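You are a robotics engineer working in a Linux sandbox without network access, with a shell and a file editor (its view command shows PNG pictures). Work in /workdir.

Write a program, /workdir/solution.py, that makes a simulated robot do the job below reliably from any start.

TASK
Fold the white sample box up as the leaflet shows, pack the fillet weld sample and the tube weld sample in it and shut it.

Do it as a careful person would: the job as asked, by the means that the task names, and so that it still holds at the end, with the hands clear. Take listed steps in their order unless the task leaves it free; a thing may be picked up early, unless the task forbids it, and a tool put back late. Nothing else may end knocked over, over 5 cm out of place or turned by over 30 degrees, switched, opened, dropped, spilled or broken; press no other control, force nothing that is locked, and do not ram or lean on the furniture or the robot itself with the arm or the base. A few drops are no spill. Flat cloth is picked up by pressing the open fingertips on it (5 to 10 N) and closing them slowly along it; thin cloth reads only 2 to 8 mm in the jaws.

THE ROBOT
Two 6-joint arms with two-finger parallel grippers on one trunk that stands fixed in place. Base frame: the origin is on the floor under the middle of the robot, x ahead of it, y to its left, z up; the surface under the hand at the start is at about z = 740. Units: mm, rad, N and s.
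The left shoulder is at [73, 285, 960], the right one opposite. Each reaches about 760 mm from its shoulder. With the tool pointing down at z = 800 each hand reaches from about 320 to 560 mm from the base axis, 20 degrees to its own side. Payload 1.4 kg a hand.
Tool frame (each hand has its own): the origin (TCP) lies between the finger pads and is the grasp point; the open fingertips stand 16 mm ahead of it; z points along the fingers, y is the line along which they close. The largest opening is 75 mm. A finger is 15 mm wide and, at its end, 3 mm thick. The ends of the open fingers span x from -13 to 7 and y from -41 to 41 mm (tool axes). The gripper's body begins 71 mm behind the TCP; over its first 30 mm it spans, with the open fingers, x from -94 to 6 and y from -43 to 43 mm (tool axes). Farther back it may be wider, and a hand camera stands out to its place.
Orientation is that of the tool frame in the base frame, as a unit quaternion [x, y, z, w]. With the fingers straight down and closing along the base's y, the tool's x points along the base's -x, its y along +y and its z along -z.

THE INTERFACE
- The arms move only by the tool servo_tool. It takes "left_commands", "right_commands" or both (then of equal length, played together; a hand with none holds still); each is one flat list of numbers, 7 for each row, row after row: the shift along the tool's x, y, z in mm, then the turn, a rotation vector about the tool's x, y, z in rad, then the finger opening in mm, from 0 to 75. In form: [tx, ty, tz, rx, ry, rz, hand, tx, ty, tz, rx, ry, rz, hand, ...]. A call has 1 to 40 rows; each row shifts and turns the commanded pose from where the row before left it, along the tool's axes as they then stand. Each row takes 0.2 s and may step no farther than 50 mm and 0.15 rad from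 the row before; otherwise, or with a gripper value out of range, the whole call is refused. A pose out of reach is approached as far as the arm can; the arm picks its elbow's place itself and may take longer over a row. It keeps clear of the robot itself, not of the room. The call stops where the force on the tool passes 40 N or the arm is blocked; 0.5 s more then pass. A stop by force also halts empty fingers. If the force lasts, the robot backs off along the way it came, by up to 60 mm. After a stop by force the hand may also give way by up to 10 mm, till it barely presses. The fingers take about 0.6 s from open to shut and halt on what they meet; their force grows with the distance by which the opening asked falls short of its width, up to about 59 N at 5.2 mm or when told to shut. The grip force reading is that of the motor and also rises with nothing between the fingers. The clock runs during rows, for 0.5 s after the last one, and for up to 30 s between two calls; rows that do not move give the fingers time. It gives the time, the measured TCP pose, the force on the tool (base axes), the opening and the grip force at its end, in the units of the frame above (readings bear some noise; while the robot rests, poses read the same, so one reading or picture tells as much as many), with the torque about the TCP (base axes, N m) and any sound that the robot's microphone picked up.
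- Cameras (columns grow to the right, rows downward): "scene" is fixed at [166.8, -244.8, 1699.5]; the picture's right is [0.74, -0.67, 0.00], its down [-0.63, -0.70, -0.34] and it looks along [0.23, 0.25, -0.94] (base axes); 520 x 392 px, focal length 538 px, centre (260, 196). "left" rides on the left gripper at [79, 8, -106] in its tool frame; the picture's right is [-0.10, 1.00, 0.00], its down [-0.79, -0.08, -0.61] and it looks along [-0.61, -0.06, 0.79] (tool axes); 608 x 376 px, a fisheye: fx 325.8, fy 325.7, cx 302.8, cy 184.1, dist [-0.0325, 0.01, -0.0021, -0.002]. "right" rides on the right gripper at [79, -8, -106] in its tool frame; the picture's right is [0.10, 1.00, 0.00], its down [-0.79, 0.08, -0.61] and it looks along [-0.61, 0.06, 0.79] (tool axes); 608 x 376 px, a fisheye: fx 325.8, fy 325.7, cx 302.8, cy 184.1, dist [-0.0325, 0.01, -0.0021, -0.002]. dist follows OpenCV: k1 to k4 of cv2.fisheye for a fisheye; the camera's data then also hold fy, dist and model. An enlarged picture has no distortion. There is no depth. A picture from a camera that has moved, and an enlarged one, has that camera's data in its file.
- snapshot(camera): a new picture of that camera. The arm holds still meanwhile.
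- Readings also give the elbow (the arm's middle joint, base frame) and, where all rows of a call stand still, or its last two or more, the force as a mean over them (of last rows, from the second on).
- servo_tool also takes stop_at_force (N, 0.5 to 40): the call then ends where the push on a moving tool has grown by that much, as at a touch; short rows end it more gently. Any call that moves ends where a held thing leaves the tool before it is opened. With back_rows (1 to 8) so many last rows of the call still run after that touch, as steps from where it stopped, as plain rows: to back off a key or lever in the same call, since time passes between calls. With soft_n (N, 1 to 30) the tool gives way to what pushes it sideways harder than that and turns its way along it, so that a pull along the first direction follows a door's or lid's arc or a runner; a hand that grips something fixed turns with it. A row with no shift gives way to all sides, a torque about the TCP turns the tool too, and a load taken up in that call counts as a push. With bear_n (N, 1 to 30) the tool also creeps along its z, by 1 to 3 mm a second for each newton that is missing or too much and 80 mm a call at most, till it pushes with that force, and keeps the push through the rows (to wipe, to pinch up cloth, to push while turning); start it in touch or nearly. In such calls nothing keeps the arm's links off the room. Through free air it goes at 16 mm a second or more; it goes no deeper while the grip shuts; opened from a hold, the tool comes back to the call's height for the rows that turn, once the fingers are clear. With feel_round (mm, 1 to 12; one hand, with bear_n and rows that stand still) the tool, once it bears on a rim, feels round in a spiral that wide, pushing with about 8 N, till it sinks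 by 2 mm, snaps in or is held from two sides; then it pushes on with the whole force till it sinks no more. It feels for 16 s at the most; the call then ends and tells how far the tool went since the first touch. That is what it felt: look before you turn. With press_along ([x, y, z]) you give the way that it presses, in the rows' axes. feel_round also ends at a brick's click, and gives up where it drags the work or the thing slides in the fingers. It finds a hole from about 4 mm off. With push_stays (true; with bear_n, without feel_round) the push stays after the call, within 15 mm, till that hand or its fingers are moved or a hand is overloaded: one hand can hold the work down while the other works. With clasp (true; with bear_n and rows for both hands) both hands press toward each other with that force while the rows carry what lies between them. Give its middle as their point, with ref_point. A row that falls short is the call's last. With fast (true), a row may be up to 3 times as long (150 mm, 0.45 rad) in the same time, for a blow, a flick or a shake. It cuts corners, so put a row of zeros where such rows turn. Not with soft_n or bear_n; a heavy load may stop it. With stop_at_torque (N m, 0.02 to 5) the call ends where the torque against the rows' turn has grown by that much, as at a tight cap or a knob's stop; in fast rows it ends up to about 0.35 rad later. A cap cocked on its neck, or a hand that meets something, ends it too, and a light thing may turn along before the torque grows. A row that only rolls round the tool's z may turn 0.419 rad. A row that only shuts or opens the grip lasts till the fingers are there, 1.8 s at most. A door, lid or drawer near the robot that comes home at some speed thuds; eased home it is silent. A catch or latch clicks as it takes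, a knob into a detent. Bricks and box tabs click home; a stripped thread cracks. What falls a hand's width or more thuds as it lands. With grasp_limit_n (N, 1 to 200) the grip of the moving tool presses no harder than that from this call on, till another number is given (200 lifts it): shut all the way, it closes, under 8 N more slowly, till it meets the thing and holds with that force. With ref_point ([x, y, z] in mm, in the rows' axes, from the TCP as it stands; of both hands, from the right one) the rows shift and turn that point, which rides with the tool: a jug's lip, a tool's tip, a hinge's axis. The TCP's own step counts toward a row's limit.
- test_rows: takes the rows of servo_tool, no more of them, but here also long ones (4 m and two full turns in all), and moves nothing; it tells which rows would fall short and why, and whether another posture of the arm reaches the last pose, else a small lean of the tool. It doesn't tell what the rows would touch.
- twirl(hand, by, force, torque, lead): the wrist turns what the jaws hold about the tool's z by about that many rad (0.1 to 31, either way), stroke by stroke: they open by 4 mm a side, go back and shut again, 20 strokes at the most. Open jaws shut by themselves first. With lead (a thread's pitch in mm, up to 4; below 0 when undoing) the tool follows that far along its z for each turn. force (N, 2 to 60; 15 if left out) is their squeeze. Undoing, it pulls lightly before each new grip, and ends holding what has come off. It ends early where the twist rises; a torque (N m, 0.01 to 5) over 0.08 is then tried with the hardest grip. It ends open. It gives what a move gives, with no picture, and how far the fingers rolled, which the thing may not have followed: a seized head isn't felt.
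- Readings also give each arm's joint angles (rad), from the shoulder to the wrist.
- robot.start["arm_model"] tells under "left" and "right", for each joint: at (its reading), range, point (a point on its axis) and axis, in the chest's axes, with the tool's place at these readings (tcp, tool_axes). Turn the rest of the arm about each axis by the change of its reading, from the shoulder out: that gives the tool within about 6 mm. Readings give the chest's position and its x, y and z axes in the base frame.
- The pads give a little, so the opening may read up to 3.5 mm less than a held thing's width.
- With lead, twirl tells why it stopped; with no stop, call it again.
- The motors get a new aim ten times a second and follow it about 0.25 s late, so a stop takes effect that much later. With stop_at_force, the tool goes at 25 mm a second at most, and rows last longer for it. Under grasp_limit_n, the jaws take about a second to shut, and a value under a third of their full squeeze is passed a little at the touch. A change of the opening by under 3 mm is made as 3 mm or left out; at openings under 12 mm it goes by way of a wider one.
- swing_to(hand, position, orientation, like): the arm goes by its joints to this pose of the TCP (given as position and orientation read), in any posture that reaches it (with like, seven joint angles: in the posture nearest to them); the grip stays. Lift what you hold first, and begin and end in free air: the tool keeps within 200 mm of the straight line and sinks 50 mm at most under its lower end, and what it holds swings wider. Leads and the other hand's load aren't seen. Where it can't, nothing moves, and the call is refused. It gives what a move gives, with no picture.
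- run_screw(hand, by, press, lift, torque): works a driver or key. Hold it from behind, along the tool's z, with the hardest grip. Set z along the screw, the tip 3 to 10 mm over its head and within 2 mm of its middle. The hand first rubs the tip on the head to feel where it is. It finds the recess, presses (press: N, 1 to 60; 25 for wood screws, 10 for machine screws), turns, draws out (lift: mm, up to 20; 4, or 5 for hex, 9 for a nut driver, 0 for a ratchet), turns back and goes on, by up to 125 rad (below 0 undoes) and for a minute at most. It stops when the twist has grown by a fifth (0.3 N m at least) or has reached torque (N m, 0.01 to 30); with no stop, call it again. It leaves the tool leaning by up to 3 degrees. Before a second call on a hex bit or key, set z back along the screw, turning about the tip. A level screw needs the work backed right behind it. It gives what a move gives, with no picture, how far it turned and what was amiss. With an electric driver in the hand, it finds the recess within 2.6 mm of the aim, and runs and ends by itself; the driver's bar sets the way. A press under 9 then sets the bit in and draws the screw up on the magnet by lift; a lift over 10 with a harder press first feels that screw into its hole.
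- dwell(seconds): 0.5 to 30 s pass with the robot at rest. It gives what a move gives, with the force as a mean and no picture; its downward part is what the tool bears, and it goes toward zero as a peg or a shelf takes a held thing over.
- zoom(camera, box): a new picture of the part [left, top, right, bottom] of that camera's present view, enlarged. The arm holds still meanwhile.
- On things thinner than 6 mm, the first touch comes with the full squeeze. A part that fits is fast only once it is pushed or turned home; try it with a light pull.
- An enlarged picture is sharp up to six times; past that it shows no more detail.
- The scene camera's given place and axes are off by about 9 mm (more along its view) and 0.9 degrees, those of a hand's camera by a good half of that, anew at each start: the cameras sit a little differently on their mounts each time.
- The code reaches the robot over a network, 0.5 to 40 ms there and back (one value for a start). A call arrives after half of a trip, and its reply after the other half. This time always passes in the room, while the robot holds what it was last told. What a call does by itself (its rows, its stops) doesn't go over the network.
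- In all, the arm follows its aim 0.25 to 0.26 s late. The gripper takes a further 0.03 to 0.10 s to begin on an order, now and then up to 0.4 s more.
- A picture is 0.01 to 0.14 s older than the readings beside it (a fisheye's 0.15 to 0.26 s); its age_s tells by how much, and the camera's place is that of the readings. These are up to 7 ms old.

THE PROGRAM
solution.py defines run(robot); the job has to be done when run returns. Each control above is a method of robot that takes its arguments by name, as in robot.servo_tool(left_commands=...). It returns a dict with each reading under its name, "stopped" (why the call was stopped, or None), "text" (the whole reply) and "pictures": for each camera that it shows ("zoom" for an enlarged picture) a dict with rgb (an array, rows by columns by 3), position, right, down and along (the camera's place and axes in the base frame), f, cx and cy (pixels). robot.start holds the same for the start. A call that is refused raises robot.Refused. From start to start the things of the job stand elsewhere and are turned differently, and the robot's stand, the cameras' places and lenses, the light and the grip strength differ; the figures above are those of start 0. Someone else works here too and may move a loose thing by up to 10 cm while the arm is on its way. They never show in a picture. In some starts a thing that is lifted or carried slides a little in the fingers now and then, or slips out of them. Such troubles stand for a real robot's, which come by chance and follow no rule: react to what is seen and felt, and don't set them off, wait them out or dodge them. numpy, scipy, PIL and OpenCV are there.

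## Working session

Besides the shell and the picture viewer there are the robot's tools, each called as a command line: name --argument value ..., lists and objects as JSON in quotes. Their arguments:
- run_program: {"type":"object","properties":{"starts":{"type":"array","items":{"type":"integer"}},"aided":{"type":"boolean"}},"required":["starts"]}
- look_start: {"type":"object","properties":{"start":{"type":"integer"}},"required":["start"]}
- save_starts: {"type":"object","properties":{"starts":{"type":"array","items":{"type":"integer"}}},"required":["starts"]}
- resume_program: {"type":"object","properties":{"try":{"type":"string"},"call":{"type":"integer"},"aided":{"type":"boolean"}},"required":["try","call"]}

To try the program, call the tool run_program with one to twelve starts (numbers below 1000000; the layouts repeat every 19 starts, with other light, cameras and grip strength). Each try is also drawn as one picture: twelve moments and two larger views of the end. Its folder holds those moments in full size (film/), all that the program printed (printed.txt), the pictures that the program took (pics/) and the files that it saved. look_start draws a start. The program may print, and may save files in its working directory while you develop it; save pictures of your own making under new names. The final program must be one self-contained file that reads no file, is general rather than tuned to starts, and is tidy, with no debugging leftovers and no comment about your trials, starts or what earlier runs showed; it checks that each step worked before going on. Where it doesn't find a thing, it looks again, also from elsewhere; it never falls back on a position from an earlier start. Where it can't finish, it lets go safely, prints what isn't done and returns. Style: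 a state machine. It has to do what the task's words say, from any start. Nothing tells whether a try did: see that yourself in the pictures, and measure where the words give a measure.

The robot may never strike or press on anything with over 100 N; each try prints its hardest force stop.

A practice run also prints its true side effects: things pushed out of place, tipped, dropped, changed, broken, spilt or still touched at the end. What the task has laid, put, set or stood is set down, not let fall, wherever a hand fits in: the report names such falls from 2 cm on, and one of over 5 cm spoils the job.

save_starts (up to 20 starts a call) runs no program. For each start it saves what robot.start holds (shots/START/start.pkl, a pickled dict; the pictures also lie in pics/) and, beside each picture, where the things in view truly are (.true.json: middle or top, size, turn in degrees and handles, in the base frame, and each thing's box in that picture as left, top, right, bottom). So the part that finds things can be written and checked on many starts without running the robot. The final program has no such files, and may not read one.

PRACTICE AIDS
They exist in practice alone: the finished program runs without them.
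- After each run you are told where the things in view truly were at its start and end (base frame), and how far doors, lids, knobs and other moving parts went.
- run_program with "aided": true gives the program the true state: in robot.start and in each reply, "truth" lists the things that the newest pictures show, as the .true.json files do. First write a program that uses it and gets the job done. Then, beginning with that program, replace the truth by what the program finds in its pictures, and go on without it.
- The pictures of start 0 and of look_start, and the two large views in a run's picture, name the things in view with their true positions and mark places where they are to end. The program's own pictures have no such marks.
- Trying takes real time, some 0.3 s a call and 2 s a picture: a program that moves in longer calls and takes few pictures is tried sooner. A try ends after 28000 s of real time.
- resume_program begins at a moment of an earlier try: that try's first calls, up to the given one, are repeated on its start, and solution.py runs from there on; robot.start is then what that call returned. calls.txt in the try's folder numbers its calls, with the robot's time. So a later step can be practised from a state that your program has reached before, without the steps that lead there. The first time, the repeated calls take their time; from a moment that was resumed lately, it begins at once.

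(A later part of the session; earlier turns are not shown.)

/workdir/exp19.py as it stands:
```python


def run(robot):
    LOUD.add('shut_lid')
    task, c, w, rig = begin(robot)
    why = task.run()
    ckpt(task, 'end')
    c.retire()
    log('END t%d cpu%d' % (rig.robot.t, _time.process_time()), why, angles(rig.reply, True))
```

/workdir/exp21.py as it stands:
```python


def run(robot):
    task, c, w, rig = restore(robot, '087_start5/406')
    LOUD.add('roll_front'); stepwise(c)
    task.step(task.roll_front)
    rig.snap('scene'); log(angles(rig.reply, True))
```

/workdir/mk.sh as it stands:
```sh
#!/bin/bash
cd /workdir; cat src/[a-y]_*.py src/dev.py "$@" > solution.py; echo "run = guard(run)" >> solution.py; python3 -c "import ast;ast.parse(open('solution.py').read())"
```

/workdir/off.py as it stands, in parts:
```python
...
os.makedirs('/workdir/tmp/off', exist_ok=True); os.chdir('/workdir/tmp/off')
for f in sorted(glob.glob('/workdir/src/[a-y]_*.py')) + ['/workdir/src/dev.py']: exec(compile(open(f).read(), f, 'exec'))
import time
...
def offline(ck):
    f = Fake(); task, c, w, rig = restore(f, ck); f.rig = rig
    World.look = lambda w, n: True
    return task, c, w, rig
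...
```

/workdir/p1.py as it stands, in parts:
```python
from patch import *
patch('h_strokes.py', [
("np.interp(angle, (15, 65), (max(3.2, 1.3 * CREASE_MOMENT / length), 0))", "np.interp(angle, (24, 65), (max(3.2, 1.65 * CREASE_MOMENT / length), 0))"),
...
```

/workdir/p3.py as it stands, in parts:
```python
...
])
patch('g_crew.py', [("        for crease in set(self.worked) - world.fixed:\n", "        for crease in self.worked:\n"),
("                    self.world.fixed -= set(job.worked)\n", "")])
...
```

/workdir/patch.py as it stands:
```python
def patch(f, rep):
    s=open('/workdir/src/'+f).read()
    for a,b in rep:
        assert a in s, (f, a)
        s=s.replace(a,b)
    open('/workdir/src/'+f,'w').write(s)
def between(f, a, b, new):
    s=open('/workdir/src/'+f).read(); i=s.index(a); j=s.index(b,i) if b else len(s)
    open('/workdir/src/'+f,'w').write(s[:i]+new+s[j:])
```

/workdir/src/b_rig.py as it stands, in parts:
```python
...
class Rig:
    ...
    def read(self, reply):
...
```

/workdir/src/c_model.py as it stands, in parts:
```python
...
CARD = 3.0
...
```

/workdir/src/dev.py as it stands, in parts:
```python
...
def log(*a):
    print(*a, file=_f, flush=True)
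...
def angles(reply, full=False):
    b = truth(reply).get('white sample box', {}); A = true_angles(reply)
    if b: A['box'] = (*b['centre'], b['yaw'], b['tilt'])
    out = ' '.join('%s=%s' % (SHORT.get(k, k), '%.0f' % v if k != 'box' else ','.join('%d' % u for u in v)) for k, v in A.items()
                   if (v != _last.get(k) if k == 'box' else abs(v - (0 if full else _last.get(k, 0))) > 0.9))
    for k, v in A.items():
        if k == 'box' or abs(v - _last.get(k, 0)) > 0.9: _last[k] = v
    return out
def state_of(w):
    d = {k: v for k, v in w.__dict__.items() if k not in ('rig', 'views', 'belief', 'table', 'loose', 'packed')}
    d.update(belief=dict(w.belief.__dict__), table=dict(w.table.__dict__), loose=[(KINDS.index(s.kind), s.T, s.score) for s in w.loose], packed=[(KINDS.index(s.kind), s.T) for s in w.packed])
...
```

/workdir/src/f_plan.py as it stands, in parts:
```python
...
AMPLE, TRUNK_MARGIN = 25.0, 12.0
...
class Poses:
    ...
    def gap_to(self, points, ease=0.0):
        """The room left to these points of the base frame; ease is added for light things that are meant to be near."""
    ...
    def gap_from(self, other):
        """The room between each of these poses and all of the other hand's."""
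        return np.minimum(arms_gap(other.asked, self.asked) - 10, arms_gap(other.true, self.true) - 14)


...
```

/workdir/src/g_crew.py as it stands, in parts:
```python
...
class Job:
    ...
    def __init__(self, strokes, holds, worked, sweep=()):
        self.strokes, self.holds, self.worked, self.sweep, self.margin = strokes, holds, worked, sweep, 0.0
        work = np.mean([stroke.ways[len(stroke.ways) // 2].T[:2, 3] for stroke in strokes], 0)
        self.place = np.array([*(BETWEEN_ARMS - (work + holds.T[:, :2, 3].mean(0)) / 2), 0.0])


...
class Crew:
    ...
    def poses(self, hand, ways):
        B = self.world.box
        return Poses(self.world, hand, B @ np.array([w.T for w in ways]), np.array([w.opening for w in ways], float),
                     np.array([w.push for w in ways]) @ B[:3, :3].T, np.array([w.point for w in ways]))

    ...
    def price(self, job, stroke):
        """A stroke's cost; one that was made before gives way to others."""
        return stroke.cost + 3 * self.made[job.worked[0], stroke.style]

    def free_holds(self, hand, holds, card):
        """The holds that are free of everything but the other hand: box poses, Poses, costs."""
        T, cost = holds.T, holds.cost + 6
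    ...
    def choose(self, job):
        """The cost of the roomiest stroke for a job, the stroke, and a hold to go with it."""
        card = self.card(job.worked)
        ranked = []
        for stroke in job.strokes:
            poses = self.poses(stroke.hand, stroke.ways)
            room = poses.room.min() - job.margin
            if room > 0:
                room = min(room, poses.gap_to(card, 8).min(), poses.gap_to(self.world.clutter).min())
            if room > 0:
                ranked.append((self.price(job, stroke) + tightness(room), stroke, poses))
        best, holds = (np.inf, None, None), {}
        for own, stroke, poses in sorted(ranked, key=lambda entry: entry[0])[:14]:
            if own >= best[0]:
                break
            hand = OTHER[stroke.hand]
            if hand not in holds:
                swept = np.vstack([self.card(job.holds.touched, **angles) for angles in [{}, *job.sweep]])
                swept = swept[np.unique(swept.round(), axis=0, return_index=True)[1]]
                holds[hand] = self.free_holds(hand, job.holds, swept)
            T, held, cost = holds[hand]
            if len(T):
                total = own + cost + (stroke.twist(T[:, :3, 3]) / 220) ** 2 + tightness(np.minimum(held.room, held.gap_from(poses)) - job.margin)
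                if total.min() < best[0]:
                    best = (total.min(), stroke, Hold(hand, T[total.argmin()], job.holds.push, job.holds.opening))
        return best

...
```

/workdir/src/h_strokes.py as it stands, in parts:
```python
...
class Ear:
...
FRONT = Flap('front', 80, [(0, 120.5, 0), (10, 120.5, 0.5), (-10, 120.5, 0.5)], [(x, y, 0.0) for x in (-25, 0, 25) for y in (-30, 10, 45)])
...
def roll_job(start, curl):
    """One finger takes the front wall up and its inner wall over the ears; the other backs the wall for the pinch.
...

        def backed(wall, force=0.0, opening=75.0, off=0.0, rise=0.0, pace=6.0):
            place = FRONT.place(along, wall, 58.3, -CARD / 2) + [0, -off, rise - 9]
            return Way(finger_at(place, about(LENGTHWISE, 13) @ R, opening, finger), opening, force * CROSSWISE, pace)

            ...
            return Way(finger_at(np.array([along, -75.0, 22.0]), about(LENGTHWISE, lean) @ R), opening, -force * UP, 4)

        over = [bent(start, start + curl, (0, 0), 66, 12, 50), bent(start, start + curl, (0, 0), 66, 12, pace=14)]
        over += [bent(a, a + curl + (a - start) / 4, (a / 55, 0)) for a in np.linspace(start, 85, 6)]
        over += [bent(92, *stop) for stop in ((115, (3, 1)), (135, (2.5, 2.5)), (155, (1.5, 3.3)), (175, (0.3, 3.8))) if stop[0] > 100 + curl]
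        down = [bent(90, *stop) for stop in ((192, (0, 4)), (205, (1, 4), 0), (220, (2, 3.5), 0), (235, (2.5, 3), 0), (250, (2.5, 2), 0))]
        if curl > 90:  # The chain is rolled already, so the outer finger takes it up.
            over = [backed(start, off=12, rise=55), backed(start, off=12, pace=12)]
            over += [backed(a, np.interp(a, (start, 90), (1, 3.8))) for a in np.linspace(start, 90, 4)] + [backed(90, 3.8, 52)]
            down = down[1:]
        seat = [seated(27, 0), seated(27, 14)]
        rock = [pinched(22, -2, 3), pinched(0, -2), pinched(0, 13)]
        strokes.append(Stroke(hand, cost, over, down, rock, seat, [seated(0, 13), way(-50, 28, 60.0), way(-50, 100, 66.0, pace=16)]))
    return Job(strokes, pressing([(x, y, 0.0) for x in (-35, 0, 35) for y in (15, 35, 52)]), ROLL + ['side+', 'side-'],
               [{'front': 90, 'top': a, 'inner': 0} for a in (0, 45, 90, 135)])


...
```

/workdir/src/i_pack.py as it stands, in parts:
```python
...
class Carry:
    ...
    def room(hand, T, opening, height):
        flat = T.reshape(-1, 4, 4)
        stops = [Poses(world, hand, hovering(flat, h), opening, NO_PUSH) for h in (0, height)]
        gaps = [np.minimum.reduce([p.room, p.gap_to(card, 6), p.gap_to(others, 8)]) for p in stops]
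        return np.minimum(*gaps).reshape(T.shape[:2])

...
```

```bash
cd /workdir && python3 - <<'E'
from patch import *
s=open('src/dev.py').read()
a="            return out\n        return call\n"
b="""            if name == 'test_rows' and 'would fall short' in out['text']: log('   ?? call', self.n, ' | '.join(l for l in out['text'].split('\\n') if 'short' in l)[:260])
            return out
        return call
"""
assert s.count(a)==1
open('src/dev.py','w').write(s.replace(a,b))
E
./mk.sh exp21.py; cat off.py; cat t55.py | head -30; cat src/f_plan.py
```

```text
# offline: restore a checkpoint on a robot that follows its commands exactly
import glob, os, sys
os.makedirs('/workdir/tmp/off', exist_ok=True); os.chdir('/workdir/tmp/off')
for f in sorted(glob.glob('/workdir/src/[a-y]_*.py')) + ['/workdir/src/dev.py']: exec(compile(open(f).read(), f, 'exec'))
import time
def log(*a): print(*a)
class Fake:
    Refused = RuntimeError
    start = {}
    def reply(self):
        r = dict(text='', stopped=None); rig = self.rig
        for h in HANDS:
            T = rig.goal[h]
            r.update({h + '_position': T[:3, 3], h + '_orientation': Rotation.from_matrix(T[:3, :3]).as_quat(), h + '_force': [0] * 3, h + '_torque': [0] * 3,
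                      h + '_width': rig.opening[h], h + '_gripper_force': 0, h + '_joint angles': np.insert(joints_for(h, T)[0], 2, 0)})
        return r
    def test_rows(self, **k): return dict(text='')
    def servo_tool(self, **k): return self.reply()
def offline(ck):
    f = Fake(); task, c, w, rig = restore(f, ck); f.rig = rig
    World.look = lambda w, n: True
    return task, c, w, rig
def table_map(w, extra=(), out='/workdir/tmp/a.png', s=0.6):
    im = np.zeros((int(900 * s), int(1300 * s), 3), np.uint8)
    def px(P): P = np.asarray(P); return np.stack([(650 - P[..., 1]) * s, (900 - P[..., 0]) * s], -1).astype(int)
    for P in VOXELS[..., 0, :][w.table.top > 0]: cv2.circle(im, tuple(px(P).tolist()), 3, (60, 110, 150), -1)
    for P in w.table.obstacles: cv2.circle(im, tuple(px(P).tolist()), 2, (0, 0, int(80 + (P[2] - 740) / 2)), -1)
    for T, o in zip(panel_poses(w.angles).values(), OUTLINES): cv2.polylines(im, [px(apply(w.box @ T, np.pad(o, ((0, 0), (0, 1)))))], True, (255, 255, 255))
    for t in w.loose:
        for P in t.points(): cv2.circle(im, tuple(px(P).tolist()), 1, (255, 200, 0), -1)
    for h in HANDS:
        for P, r in zip(arm_balls(h, joints_for(h, w.tool(h))[0], w.rig.width[h]), RADII): cv2.circle(im, tuple(px(P).tolist()), int(r * s), (0, 200, 0), 1)
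    for P in extra: cv2.circle(im, tuple(px(P).tolist()), 2, (255, 0, 255), -1)
    if out: cv2.imwrite(out, im)
    return im
exec(open('/workdir/off.py').read())
task,c,w,rig=offline('087_start14/414'); w.loose=w.loose[:2]; c.hold=None
job=roll_job(27,0)
home=w.belief.x[BOX].copy()
t=time.time(); print(c.better_place(job,np.inf), time.time()-t)
for yaw in (-30,-15,0,15,30):
    print('yaw',yaw)
    for x in (325,350,375,400):
        row=''
        for y in (-35,0,35,70,105,140):
            p=np.array([x,y,math.radians(yaw)]); w.belief.x[BOX]=home; s=w.slide_cost(p[None])[0]; w.belief.x[BOX]=p
            row+=' %4.0f/%4.0f'%(s,c.choose(job)[0])
        print(x,row)


# Balls (x, y, z, radius) round one finger and round the gripper in the tool frame, and round the wrist at its knuckle.
FINGER_BALLS = np.array([(7, -9, 4, 5), (-4, 9, -3, 10), (0, 20, -58, 8), (-36, 16, -46, 9), (-58, 28, -78, 7)], float)
GRIPPER_BALLS = np.array([(x, s * y, z, r) for x, y, z, r in ((-15, 43, -94, 11), (-51, 33, -101, 8), (-98, 30, -74, 11))
                          for s in (1, -1)] + [(-44, 0, -152, 30), (-54, 11, -159, 35), (88, 3, -129, 13), (40, 0, -116, 11)], float)
WRIST_BALLS = np.array([(73, 0, 0, 36), (53, 0, -43, 30), (8, 0, -64, 50)], float)
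FOREARM_STOPS, UPPER_ARM_STOPS = np.array([0.2, 0.4, 0.6, 0.8, 1.0]), np.array([0.18, 0.36, 0.54])
RADII = np.concatenate([FINGER_BALLS[:, 3], FINGER_BALLS[:, 3], GRIPPER_BALLS[:, 3], WRIST_BALLS[:, 3], [33, 33, 33, 35, 42, 38, 38, 38]])
PAST_FINGERS, WRIST_TO_ELBOW, TO_ELBOW = slice(2 * len(FINGER_BALLS), None), slice(-13, -3), slice(-3)
LENS = np.array([82.0, 0.0, -116.0])
AMPLE, TRUNK_MARGIN = 25.0, 12.0


def arm_balls(hand, q, opening):
    T, points, axes = arm_at(hand, q)
    shift = np.asarray(opening)[..., None, None] * [0, 0.5, 0] + np.zeros(q.shape[:-1] + (1, 3))
    local = np.concatenate([(FINGER_BALLS[:, :3] + shift) * [1, s, 1] for s in (1, -1)]
                           + [GRIPPER_BALLS[:, :3] * [1, SIDE[hand], 1] + 0 * shift], -2)
    shoulder, elbow, wrist, knuckle = (points[..., k, None, :] for k in (1, 2, 3, 4))
    ahead = -SIDE[hand] * axes[..., 4, None, :]
    return np.concatenate([local @ np.swapaxes(T[..., :3, :3], -1, -2) + T[..., None, :3, 3],
                           knuckle - WRIST_BALLS[:, :1] * ahead + WRIST_BALLS[:, 2:3] * (knuckle - wrist) / WRIST,
                           wrist + FOREARM_STOPS[:, None] * (elbow - wrist), elbow + UPPER_ARM_STOPS[:, None] * (shoulder - elbow)], -2)


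def outside(excess):
    """The distance from a box, given how far a point lies beyond each pair of its faces."""
    return np.linalg.norm(np.maximum(excess, 0), axis=-1) + np.minimum(excess.max(-1), 0)


def trunk_gap(balls):
    platform = outside(np.maximum(PLATFORM[0] - balls, balls - PLATFORM[1]))
    post = outside(np.stack([np.hypot(balls[..., 0] - ROOT[0], np.abs(balls[..., 1]) - ROOT[1]) - 57,
                             np.maximum(balls[..., 2] - 1023, 880 - balls[..., 2])], -1))
    return (np.minimum(platform, post) - RADII)[..., TO_ELBOW].min(-1)


def arms_gap(one, other):
    """The least gap between one arm along its whole way and each pose of the other."""
    a = one.reshape(-1, 3)
    square = dot(a, a) + dot(other, other)[..., None] - 2 * other @ a.T
    gaps = np.sqrt(np.maximum(square, 0)) - np.tile(RADII, len(a) // len(RADII))
    return (gaps.min(-1) - RADII).min(-1) + 6


def gripper_gap(points, opening):
    """How far points in the tool frame are from the fingers, the gripper's body and its camera."""
    x, y, z = np.moveaxis(points, -1, 0)
    across = np.abs(y) - opening / 2
    back, thick = np.interp(z, (-62, -8, 16), (-75, -24, -13)), np.interp(z, (-62, -8, 16), (33, 9, 3.5))
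    finger = np.maximum.reduce([x - 7, 0.8 * (back - x), -across, 0.93 * (across - thick), z - 16, -62 - z])
    body = np.maximum.reduce([x - 7, -94 - x, np.abs(y) - np.maximum(45, opening / 2 + 36), z + 62, -200 - z])
    return np.minimum.reduce([finger, body, np.linalg.norm(points - LENS, axis=-1) - 24])


def panel_points(outline, spacing=9.0):
    low, high = outline.min(0), outline.max(0)
    grid = np.stack(np.meshgrid(*(np.linspace(a, b, 2 + int((b - a) / spacing)) for a, b in zip(low, high))), -1).reshape(-1, 2)
    flat = np.vstack([grid[depth_inside(half_planes(outline), grid) > -0.1], outline])
    return np.column_stack([flat, np.zeros(len(flat))])


PANEL_POINTS = dict(zip(NAMES, map(panel_points, OUTLINES)))


def card_points(angles, but=()):
    """Points on the panels that stand up from the table, in the box frame."""
    points = np.vstack([apply(T, PANEL_POINTS[name]) for name, T in panel_poses(angles).items() if name not in but])
    return points[points[:, 2] > 6]


def arm_room(world, hand, T):
    """A quick measure of the room that an arm has at poses, by its reach, its joints' ends and the trunk."""
    q, stretch = world.joints(hand, T)
    room = np.minimum.reduce([4 * stretch, np.degrees(q[:, 2] - FOREARM_BEND) - 5, spare_turn(q)])
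    near = (room > 0) & (T[:, 0, 3] < 360)
    room[near] = np.minimum(room[near], trunk_gap(arm_balls(hand, q[near], 30.0)) - TRUNK_MARGIN)
    return room


class Poses:
    """Poses of one hand in the base frame, with how much room the arm has at each."""

    def __init__(self, world, hand, T, opening, push, point=TIP):
        self.hand, self.T, self.opening = hand, T, opening + np.zeros(len(T))
        self.q, stretch = world.joints(hand, T)
        asked = loaded(hand, self.q, push + np.zeros((len(T), 3)), point)
        self.read, self.asked = arm_balls(hand, self.q, self.opening), arm_balls(hand, asked, self.opening)
        self.true = arm_balls(hand, joints_for(hand, T)[0], self.opening)
        bend = np.minimum(self.q[:, 2], asked[:, 2]) - FOREARM_BEND
        offset = np.linalg.norm(self.asked[:, 0] - self.read[:, 0], axis=1)
        self.room = np.minimum.reduce([4 * stretch, np.degrees(bend) - 5, spare_turn(self.q), spare_turn(asked) + 4,
                                       (MOST_OFFSET + 35 - offset) / 2, np.where(T[:, 2, :3] @ TIP + T[:, 2, 3] > TABLE - 3, np.inf, 0),
                                       np.minimum(trunk_gap(self.read), trunk_gap(self.asked)) - TRUNK_MARGIN,
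                                       (self.true[:, :, 2] - RADII - TABLE)[:, PAST_FINGERS].min(1)])

    def pick(self, index):
        part = copy.copy(self)
        for name, value in vars(self).items():
            setattr(part, name, value if name == 'hand' else value[index])
        return part

    def gap_to(self, points, ease=0.0):
        """The room left to these points of the base frame; ease is added for light things that are meant to be near."""
        if not len(points):
            return np.full(len(self.T), AMPLE)
        local = (points - self.T[:, None, :3, 3]) @ self.T[:, :3, :3]
        arm, radii = self.true[:, WRIST_TO_ELBOW], RADII[WRIST_TO_ELBOW]
        square = dot(points, points) + dot(arm, arm)[..., None] - 2 * arm @ points.T
        gap = np.minimum(gripper_gap(local, self.opening[:, None]).min(1), (np.sqrt(np.abs(square.min(-1))) - radii).min(1))
        return gap + ease

    def gap_from(self, other):
        """The room between each of these poses and all of the other hand's."""
        return np.minimum(arms_gap(other.asked, self.asked) - 10, arms_gap(other.true, self.true) - 14)


def tightness(room):
    """What little room costs; none at all rules a pose out."""
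    return np.where(room > 0, np.maximum(AMPLE - room, 0) ** 2 / AMPLE, np.inf)
```

resume_program --try "runs/087_start5" --call 406 --aided true

```text
start 5: the program ran to its end; ended at 825 s after 16 calls; force stops 0; side effects: sample box is still touched; picture: runs/095_start5/film.png
truly, at the start (base frame, mm): white sample box middle [469.0, 127.0, 741.0], turned 9.0 degrees; fillet weld sample middle [575.0, -111.0, 749.0], turned 61.0 degrees; white sample box inside top [469.0, 129.0, 743.0], turned 9.0 degrees; tube weld sample middle [413.0, -221.0, 751.0], turned 122.0 degrees; white sample box left side middle [365.0, 110.0, 741.0], turned to -0.0 degrees (shut 90.0, open 0.0); white sample box left back ear middle [348.0, 216.0, 741.0], turned to 0.0 degrees (shut 90.0, open 0.0); white sample box left front ear middle [383.0, 4.0, 741.0], turned to -0.0 degrees (shut 90.0, open 0.0); white sample box back wall middle [451.0, 237.0, 741.0], turned to -0.0 degrees (shut 90.0, open 0.0); white sample box left lid wing middle [340.0, 329.0, 741.0], turned to 0.0 degrees (shut 90.0, open 0.0); white sample box front wall middle [487.0, 18.0, 741.0], turned to -0.0 degrees (shut 90.0, open 0.0); white sample box lid middle [434.0, 341.0, 741.0], turned to 0.0 degrees (shut 90.0, open 0.0); white sample box wall top middle [493.0, -14.0, 741.0], turned to -0.0 degrees (shut 90.0, open 0.0); white sample box inner wall middle [498.0, -45.0, 741.0], turned to -0.0 degrees (shut 90.0, open 0.0); white sample box right side middle [574.0, 145.0, 741.0], turned to -0.0 degrees (shut 90.0, open 0.0); white sample box right back ear middle [556.0, 251.0, 741.0], turned to 0.0 degrees (shut 90.0, open 0.0); white sample box right front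 ear middle [591.0, 38.0, 741.0], turned to -0.0 degrees (shut 90.0, open 0.0)
truly, at the end (base frame, mm): white sample box middle [381.0, 71.0, 741.0], turned 1.0 degrees; fillet weld sample middle [575.0, -111.0, 749.0], turned 61.0 degrees; white sample box inside top [381.0, 73.0, 743.0], turned 1.0 degrees; tube weld sample middle [413.0, -221.0, 751.0], turned 122.0 degrees; white sample box left side middle [304.0, 70.0, 771.0], turned to 88.3 degrees (shut 90.0, open 0.0); white sample box left back ear middle [332.0, 147.0, 771.0], turned to 93.5 degrees (shut 90.0, open 0.0); white sample box inner wall middle [382.0, -19.0, 803.0], turned to 69.2 degrees (shut 90.0, open 0.0); white sample box wall top middle [383.0, -46.0, 791.0], turned to 40.2 degrees (shut 90.0, open 0.0); white sample box left front ear middle [334.0, -9.0, 771.0], turned to 87.8 degrees (shut 90.0, open 0.0); white sample box front wall middle [382.0, -28.0, 764.0], turned to 51.8 degrees (shut 90.0, open 0.0); white sample box back wall middle [380.0, 182.0, 741.0], turned to 0.0 degrees (shut 90.0, open 0.0); white sample box right back ear middle [429.0, 146.0, 771.0], turned to 98.5 degrees (shut 90.0, open 0.0); white sample box right side middle [459.0, 72.0, 771.0], turned to 88.3 degrees (shut 90.0, open 0.0); white sample box right front ear middle [430.0, -7.0, 771.0], turned to 87.8 degrees (shut 90.0, open 0.0); white sample box lid middle [379.0, 288.0, 742.0], turned to -0.0 degrees (shut 90.0, open 0.0); white sample box left lid wing middle [284.0, 290.0, 742.0], turned to 0.1 degrees (shut 90.0, open 0.0)
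truly, parts that move: white sample box left side turns from 90 (shut) to 0 (open) degrees: -0 at the start, -0 to 88.3 on the way, 88.3 at the end; white sample box left back ear turns from 90 (shut) to 0 (open) degrees: 0 at the start, 0 to 93.5 on the way, 93.5 at the end; white sample box left front ear turns from 90 (shut) to 0 (open) degrees: -0 at the start, -0 to 87.8 on the way, 87.8 at the end; white sample box back wall turns from 90 (shut) to 0 (open) degrees: -0 at the start, -0 to -0 on the way, 0 at the end; white sample box left lid wing turns from 90 (shut) to 0 (open) degrees: 0 at the start, 0 to 0.1 on the way, 0.1 at the end; white sample box front wall turns from 90 (shut) to 0 (open) degrees: -0 at the start, -0 to 51.8 on the way, 51.8 at the end; white sample box lid turns from 90 (shut) to 0 (open) degrees: 0 at the start, 0 to 0 on the way, -0 at the end; white sample box wall top turns from 90 (shut) to 0 (open) degrees: -0 at the start, -0 to 40.2 on the way, 40.2 at the end
```

```bash
cd /workdir && grep -a '??' runs/095*/log.txt | cut -c1-400; cat > t56.py <<'E'
exec(open('/workdir/off.py').read())
task,c,w,rig=offline('087_start5/406')
a=w.angles; print(a, w.belief.x[:3])
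for curl in (0, a['top']+a['inner']):
    job=roll_job(a['front'] if curl else 27,curl)
    card=c.card(job.worked)
    for s in job.strokes:
        p=c.poses(s.hand,s.ways)
        print(s.hand,s.cost,np.round(s.ways[0].T[:3,2],1),np.round(s.ways[0].T[:3,0],1),'room',p.room.round().astype(int).clip(-99,99),'card',p.gap_to(card,8).min().round())
    print(c.choose(job)[0])
E
python3 t56.py | cut -c1-220
```

```text
   ?? call 418 right hand would fall short: row 9, 10 (row 9: the arm would meet the other arm; short by 11.0 mm and 0.017 rad; another posture of the arm reaches the last pose)
   ?? call 422 right hand would fall short: row 9, 10 (row 9: the arm would meet the other arm; short by 11.0 mm and 0.017 rad; another posture of the arm reaches the last pose)
{'side+': np.float64(89.42454016834779), 'side-': np.float64(88.48002467610485), 'back ear+': np.float64(99.00965254524654), 'back ear-': np.float64(94.45625448627457), 'front ear+': np.float64(94.30635905786684), 'front
left 0.0 [ 0.4  0.  -0.9] [0.9 0.  0.4] room [ -8  -6  -8 -10 -12 -15 -19 -23 -27 -29 -31 -32 -31 -32 -32 -31 -30 -30 -30 -27 -29 -29 -29 -29 -29] card 78.0
left 3.0 [ 0.4  0.1 -0.9] [ 0.9 -0.1  0.4] room [-99 -85 -42  -9 -11 -14 -18 -22 -25 -28 -29 -31 -30 -31 -30 -29 -29 -29 -29 -24 -28 -28 -28 -27 -27] card 76.0
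left 3.0 [ 0.4 -0.1 -0.9] [0.9 0.1 0.4] room [ -7  -6  -8 -10 -12 -15 -19 -23 -27 -30 -31 -33 -32 -33 -32 -31 -31 -30 -30 -29 -30 -30 -30 -29 -29] card 76.0
left 0.0 [-0.4  0.  -0.9] [-0.9  0.   0.4] room [-99 -99 -99 -99 -99 -99 -99 -68 -40 -19  -7   2   5  10  11  11  10  18  18 -39  12  12  12   9 -20] card 75.0
left 3.0 [-0.4  0.1 -0.9] [-0.9 -0.1  0.4] room [-99 -99 -99 -99 -99 -99 -99 -99 -84 -45 -42 -22 -19 -12 -12 -15 -19  -8  -8 -99 -23 -23 -23 -29 -44] card 75.0
left 3.0 [-0.4 -0.1 -0.9] [-0.9  0.1  0.4] room [-99 -99 -99 -99 -99 -99 -61 -24  -6   3  12  19  23  27  29  30  29  37  37  -4  27  27  32  28   3] card 74.0
right 0.0 [ 0.4  0.  -0.9] [0.9 0.  0.4] room [-76 -75 -71 -66 -60 -54 -47 -40 -36 -33 -31 -29 -30 -29 -29 -30 -31 -31 -31 -32 -32 -32 -32 -32 -33] card 78.0
right 3.0 [ 0.4  0.1 -0.9] [ 0.9 -0.1  0.4] room [-77 -77 -73 -68 -62 -55 -48 -41 -36 -33 -31 -30 -30 -29 -30 -31 -32 -32 -32 -30 -32 -32 -32 -33 -34] card 76.0
right 3.0 [ 0.4 -0.1 -0.9] [0.9 0.1 0.4] room [-73 -73 -69 -64 -58 -51 -45 -38 -34 -31 -29 -28 -28 -27 -28 -28 -29 -29 -29 -32 -30 -30 -30 -30 -31] card 76.0
right 0.0 [-0.4  0.  -0.9] [-0.9  0.   0.4] room [32 50 49 40 31 24 17 12  7  7  9 12 18 18 22 25 27 26 26 50 29 29 31 30  8] card 75.0
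right 3.0 [-0.4  0.1 -0.9] [-0.9 -0.1  0.4] room [40 57 56 48 41 35 30 27 24 25 28 32 37 38 41 43 45 43 43 44 27 27 48 48 26] card 75.0
right 3.0 [-0.4 -0.1 -0.9] [-0.9  0.1  0.4] room [ 24  41  39  30  20  11   3  -5 -13 -16 -16 -14  -7  -7  -2   2   6   4   4  41  11  11  11   9 -15] card 74.0
18.09947779108649
left 0.0 [ 0.4  0.2 -0.9] [ 0.9 -0.1  0.4] room [-24 -24 -26 -28 -30 -32 -30 -32 -32 -31 -30 -30 -30 -27 -29 -29 -29 -29 -29] card 65.0
left 3.0 [ 0.4  0.3 -0.9] [ 0.9 -0.1  0.3] room [-21 -20 -22 -24 -26 -29 -27 -31 -30 -29 -29 -29 -29 -24 -28 -28 -28 -27 -27] card 64.0
left 3.0 [ 0.4  0.1 -0.9] [ 0.9 -0.   0.4] room [-26 -26 -28 -30 -32 -35 -33 -33 -32 -31 -31 -30 -30 -29 -30 -30 -30 -29 -29] card 56.0
left 0.0 [-0.4  0.2 -0.9] [-0.9 -0.1  0.4] room [-99 -92 -60 -41 -42 -27 -44  10  11  11  10  18  18 -39  12  12  12   9 -20] card 67.0
left 3.0 [-0.4  0.3 -0.9] [-0.9 -0.1  0.3] room [-99 -99 -99 -99 -86 -54 -81 -12 -12 -15 -19  -8  -8 -99 -23 -23 -23 -29 -44] card 65.0
left 3.0 [-0.4  0.1 -0.9] [-0.9 -0.   0.4] room [-41 -30 -14  -8  -3   0  -4  27  29  30  29  37  37  -4  27  27  32  28   3] card 55.0
right 0.0 [ 0.4  0.2 -0.9] [ 0.9 -0.1  0.4] room [-36 -36 -33 -31 -29 -26 -28 -29 -29 -30 -31 -31 -31 -32 -32 -32 -32 -32 -33] card 65.0
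right 3.0 [ 0.4  0.3 -0.9] [ 0.9 -0.1  0.3] room [-35 -35 -32 -30 -28 -25 -27 -29 -30 -31 -32 -32 -32 -30 -32 -32 -32 -33 -34] card 64.0
right 3.0 [ 0.4  0.1 -0.9] [ 0.9 -0.   0.4] room [-36 -35 -33 -31 -29 -26 -28 -27 -28 -28 -29 -29 -29 -32 -30 -30 -30 -30 -31] card 56.0
right 0.0 [-0.4  0.2 -0.9] [-0.9 -0.1  0.4] room [34 52 50 47 44 41 44 18 22 25 27 26 26 50 29 29 31 30  8] card 67.0
right 3.0 [-0.4  0.3 -0.9] [-0.9 -0.1  0.3] room [44 62 59 57 54 51 54 38 41 43 45 43 43 44 27 27 48 48 26] card 65.0
right 3.0 [-0.4  0.1 -0.9] [-0.9 -0.   0.4] room [ 21  39  37  32  28  24  28  -7  -2   2   6   4   4  41  11  11  11   9 -15] card 55.0
22.27533421411033
```

```bash
cd /workdir && python3 - <<'E'
from patch import *
patch('h_strokes.py',[("""[backed(a, np.interp(a, (start, 90), (1, 3.8))) for a in np.linspace(start, 90, 4)] + [backed(90, 3.8, 52)]""",
 """[backed(a, np.interp(a, (start, 90), (1, 3.8))) for a in np.linspace(start, 90, 5)]"""),
("""        def backed(wall, force=0.0, opening=75.0, off=0.0, rise=0.0, pace=6.0):
            place = FRONT.place(along, wall, 58.3, -CARD / 2) + [0, -off, rise - 9]
""","""        def backed(wall, force=0.0, off=0.0, rise=0.0, pace=6.0):
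            place, opening = FRONT.place(along, wall, 58.3, -CARD / 2) + [0, -off, rise - 9], np.interp(wall, (70, 90), (75, 52))
""")])
patch('f_plan.py',[('''def tightness(room):
    """What little room costs; none at all rules a pose out."""
    return np.where(room > 0, np.maximum(AMPLE - room, 0) ** 2 / AMPLE, np.inf)''',
'''def tightness(room, margin=0.0):
    """What little room costs, the more so with a margin; none at all rules a pose out."""
    return np.where(room > 0, np.maximum(AMPLE + margin - room, 0) ** 2 / AMPLE, np.inf)''')])
patch('g_crew.py',[("""            room = poses.room.min() - job.margin
""","""            room = poses.room.min()
"""),
("ranked.append((self.price(job, stroke) + tightness(room), stroke, poses))","ranked.append((self.price(job, stroke) + tightness(room, job.margin), stroke, poses))"),
("""tightness(np.minimum(held.room, held.gap_from(poses)) - job.margin)
""","""tightness(np.minimum(held.room, held.gap_from(poses)), job.margin)
                for style, refused in job.refused:
                    total += (4 + 12 * (style == stroke.style)) * np.exp(-np.linalg.norm((T - refused) * [60, 60, 60, 1], axis=(1, 2)) / 80)
"""),
("self.strokes, self.holds, self.worked, self.sweep, self.margin = strokes, holds, worked, sweep, 0.0\n",
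 "self.strokes, self.holds, self.worked, self.sweep = strokes, holds, worked, sweep\n        self.margin, self.refused = 0.0, []\n"),
("""                    return stroke
            job.margin += 7
""","""                    return stroke
                job.refused.append((stroke.style, self.hold.T))
            job.margin += 7
""")])
E
./mk.sh exp21.py
```

```text
(no output)
```

resume_program --try "runs/087_start5" --call 406 --aided true

```text
start 5: the program ran to its end; ended at 858 s after 43 calls; force stops 0; side effects: sample box is still touched; picture: runs/096_start5/film.png
truly, at the start (base frame, mm): white sample box middle [469.0, 127.0, 741.0], turned 9.0 degrees; fillet weld sample middle [575.0, -111.0, 749.0], turned 61.0 degrees; white sample box inside top [469.0, 129.0, 743.0], turned 9.0 degrees; tube weld sample middle [413.0, -221.0, 751.0], turned 122.0 degrees; white sample box left side middle [365.0, 110.0, 741.0], turned to -0.0 degrees (shut 90.0, open 0.0); white sample box left back ear middle [348.0, 216.0, 741.0], turned to 0.0 degrees (shut 90.0, open 0.0); white sample box left front ear middle [383.0, 4.0, 741.0], turned to -0.0 degrees (shut 90.0, open 0.0); white sample box back wall middle [451.0, 237.0, 741.0], turned to -0.0 degrees (shut 90.0, open 0.0); white sample box left lid wing middle [340.0, 329.0, 741.0], turned to 0.0 degrees (shut 90.0, open 0.0); white sample box front wall middle [487.0, 18.0, 741.0], turned to -0.0 degrees (shut 90.0, open 0.0); white sample box lid middle [434.0, 341.0, 741.0], turned to 0.0 degrees (shut 90.0, open 0.0); white sample box wall top middle [493.0, -14.0, 741.0], turned to -0.0 degrees (shut 90.0, open 0.0); white sample box inner wall middle [498.0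, -45.0, 741.0], turned to -0.0 degrees (shut 90.0, open 0.0); white sample box right side middle [574.0, 145.0, 741.0], turned to -0.0 degrees (shut 90.0, open 0.0); white sample box right back ear middle [556.0, 251.0, 741.0], turned to 0.0 degrees (shut 90.0, open 0.0); white sample box right front ear middle [591.0, 38.0, 741.0], turned to -0.0 degrees (shut 90.0, open 0.0)
truly, at the end (base frame, mm): white sample box middle [382.0, 69.0, 741.0], turned -1.0 degrees; fillet weld sample middle [575.0, -111.0, 749.0], turned 61.0 degrees; white sample box inside top [382.0, 71.0, 743.0], turned -1.0 degrees; tube weld sample middle [413.0, -221.0, 751.0], turned 122.0 degrees; white sample box left back ear middle [336.0, 146.0, 771.0], turned to 93.5 degrees (shut 90.0, open 0.0); white sample box wall top middle [381.0, -9.0, 800.0], turned to 81.2 degrees (shut 90.0, open 0.0); white sample box left front ear middle [334.0, -9.0, 771.0], turned to 89.6 degrees (shut 90.0, open 0.0); white sample box right back ear middle [431.0, 142.0, 771.0], turned to 98.5 degrees (shut 90.0, open 0.0); white sample box back wall middle [384.0, 180.0, 741.0], turned to 0.0 degrees (shut 90.0, open 0.0); white sample box left side middle [305.0, 70.0, 771.0], turned to 88.9 degrees (shut 90.0, open 0.0); white sample box inner wall middle [382.0, -6.0, 772.0], turned to 98.1 degrees (shut 90.0, open 0.0); white sample box front wall middle [381.0, -13.0, 771.0], turned to 89.6 degrees (shut 90.0, open 0.0); white sample box right side middle [459.0, 68.0, 771.0], turned to 88.9 degrees (shut 90.0, open 0.0); white sample box right front ear middle [429.0, -10.0, 771.0], turned to 89.6 degrees (shut 90.0, open 0.0); white sample box lid middle [385.0, 285.0, 741.0], turned to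 -0.0 degrees (shut 90.0, open 0.0); white sample box left lid wing middle [291.0, 290.0, 742.0], turned to 0.1 degrees (shut 90.0, open 0.0)
truly, parts that move: white sample box left side turns from 90 (shut) to 0 (open) degrees: -0 at the start, -0 to 88.9 on the way, 88.9 at the end; white sample box left back ear turns from 90 (shut) to 0 (open) degrees: 0 at the start, 0 to 93.5 on the way, 93.5 at the end; white sample box left front ear turns from 90 (shut) to 0 (open) degrees: -0 at the start, -0 to 91.5 on the way, 89.6 at the end; white sample box back wall turns from 90 (shut) to 0 (open) degrees: -0 at the start, -0.1 to -0 on the way, 0 at the end; white sample box left lid wing turns from 90 (shut) to 0 (open) degrees: 0 at the start, 0 to 0.1 on the way, 0.1 at the end; white sample box front wall turns from 90 (shut) to 0 (open) degrees: -0 at the start, -0 to 90.5 on the way, 89.6 at the end; white sample box lid turns from 90 (shut) to 0 (open) degrees: 0 at the start, 0 to 0 on the way, -0 at the end; white sample box wall top turns from 90 (shut) to 0 (open) degrees: -0 at the start, -0 to 81.7 on the way, 81.2 at the end
```

```bash
cd /workdir && grep -av look runs/096*/log.txt | cut -c1-150 | tail -32; ./mk.sh exp19.py
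```

```text
   . r [-50 -61  32] off [ -2   1 -13] push [ 0.  1. -4.] fe+=89 fe-=89 F=86 T=48 I=87
   . r [-50 -61  33] off [ -2   1 -12] push [0. 1. 0.] 
   . r [-50 -60  34] off [ -2   1 -10] push [0. 1. 4.] 
   . r [-50 -62  26] off [ -2   3 -11] push [ 0.  2. -4.] F=87 T=52 I=92
   . r [-50 -62  28] off [ -2   2 -10] push [0. 2. 0.] 
   . r [-51 -63  28] off [-2  2 -9] push [0. 1. 4.] 
   . r [-49 -66  25] off [-1  3 -8] push [ 0.  2. -3.] fe+=90 fe-=90 F=90 T=60 box=381,72,741,1,0
   . r [-50 -65  26] off [-2  4 -7] push [ 0.  2. -0.] T=59
   . r [-50 -65  27] off [-2  4 -6] push [0. 2. 2.] 
   . r [-49 -70  25] off [-1  4 -5] push [ 0.  2. -2.] F=89 T=62 I=102
   . r [-50 -70  26] off [-1  3 -5] push [ 0.  2. -0.] 
   . r [-50 -71  23] off [-2  4  2] push [-0. -0. -3.] 
   . r [-51 -75  24] off [-3  0  2] push [-0. -0. -0.] F=90 T=67 I=113
   . r [-54 -78  19] off [-6  0 -2] push [ -0.  -0. -27.] T=66 box=382,71,742,0,0
   . r [-55 -78  19] off [-6  0 -2] push [ -0.  -0. -27.] box=382,71,741,0,0
   . r [-55 -77  19] off [-7  0 -2] push [ -0.  -0. -27.] T=67 I=111
   . r [-55 -77  18] off [-7  0 -3] push [ -0.  -0. -27.] T=70 I=109
   . r [-55 -77  18] off [-7  0 -3] push [ -0.  -0. -27.] 
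   . r [-55 -77  18] off [-7  0 -3] push [ -0.  -0. -27.] box=381,71,741,0,0
   . r [-56 -77  20] off [-8  0 -1] push [ -0.  -0. -27.] 
   . r [-50 -78  22] off [-1 -3  0] push [-0. -0. -3.] T=68 I=106 box=382,70,741,0,0
   . r [-50 -76  22] off [-1 -1  1] push [-0. -0. -0.] T=70 I=110
   . r [-52 -79  18] off [-4 -1 -3] push [ -0.  -0. -27.] T=69 I=111 box=382,69,742,-1,0
   . r [-53 -79  18] off [-4 -1 -3] push [ -0.  -0. -27.] box=382,69,741,-1,0
   . r [-53 -78  18] off [-4 -1 -4] push [ -0.  -0. -27.] T=70 I=109
   . r [-53 -79  17] off [-5 -1 -4] push [ -0.  -0. -27.] T=79 I=101
   !! call 445 servo_tool None :: heard: click, click
   . r [-53 -79  16] off [-5 -1 -5] push [ -0.  -0. -27.] T=82 I=98
   . r [-50 -76  23] off [-2  1  2] push [0. 0. 0.] 
   . r [-50 -78  23] off [-2  1 -1] push [0. 0. 0.] 
   . r [-50 -79  88] off [-2  3 -7] push [0. 0. 0.] 
S+=89 S-=89 be+=98 be-=94 fe+=90 fe-=90 F=90 T=81 I=98
```

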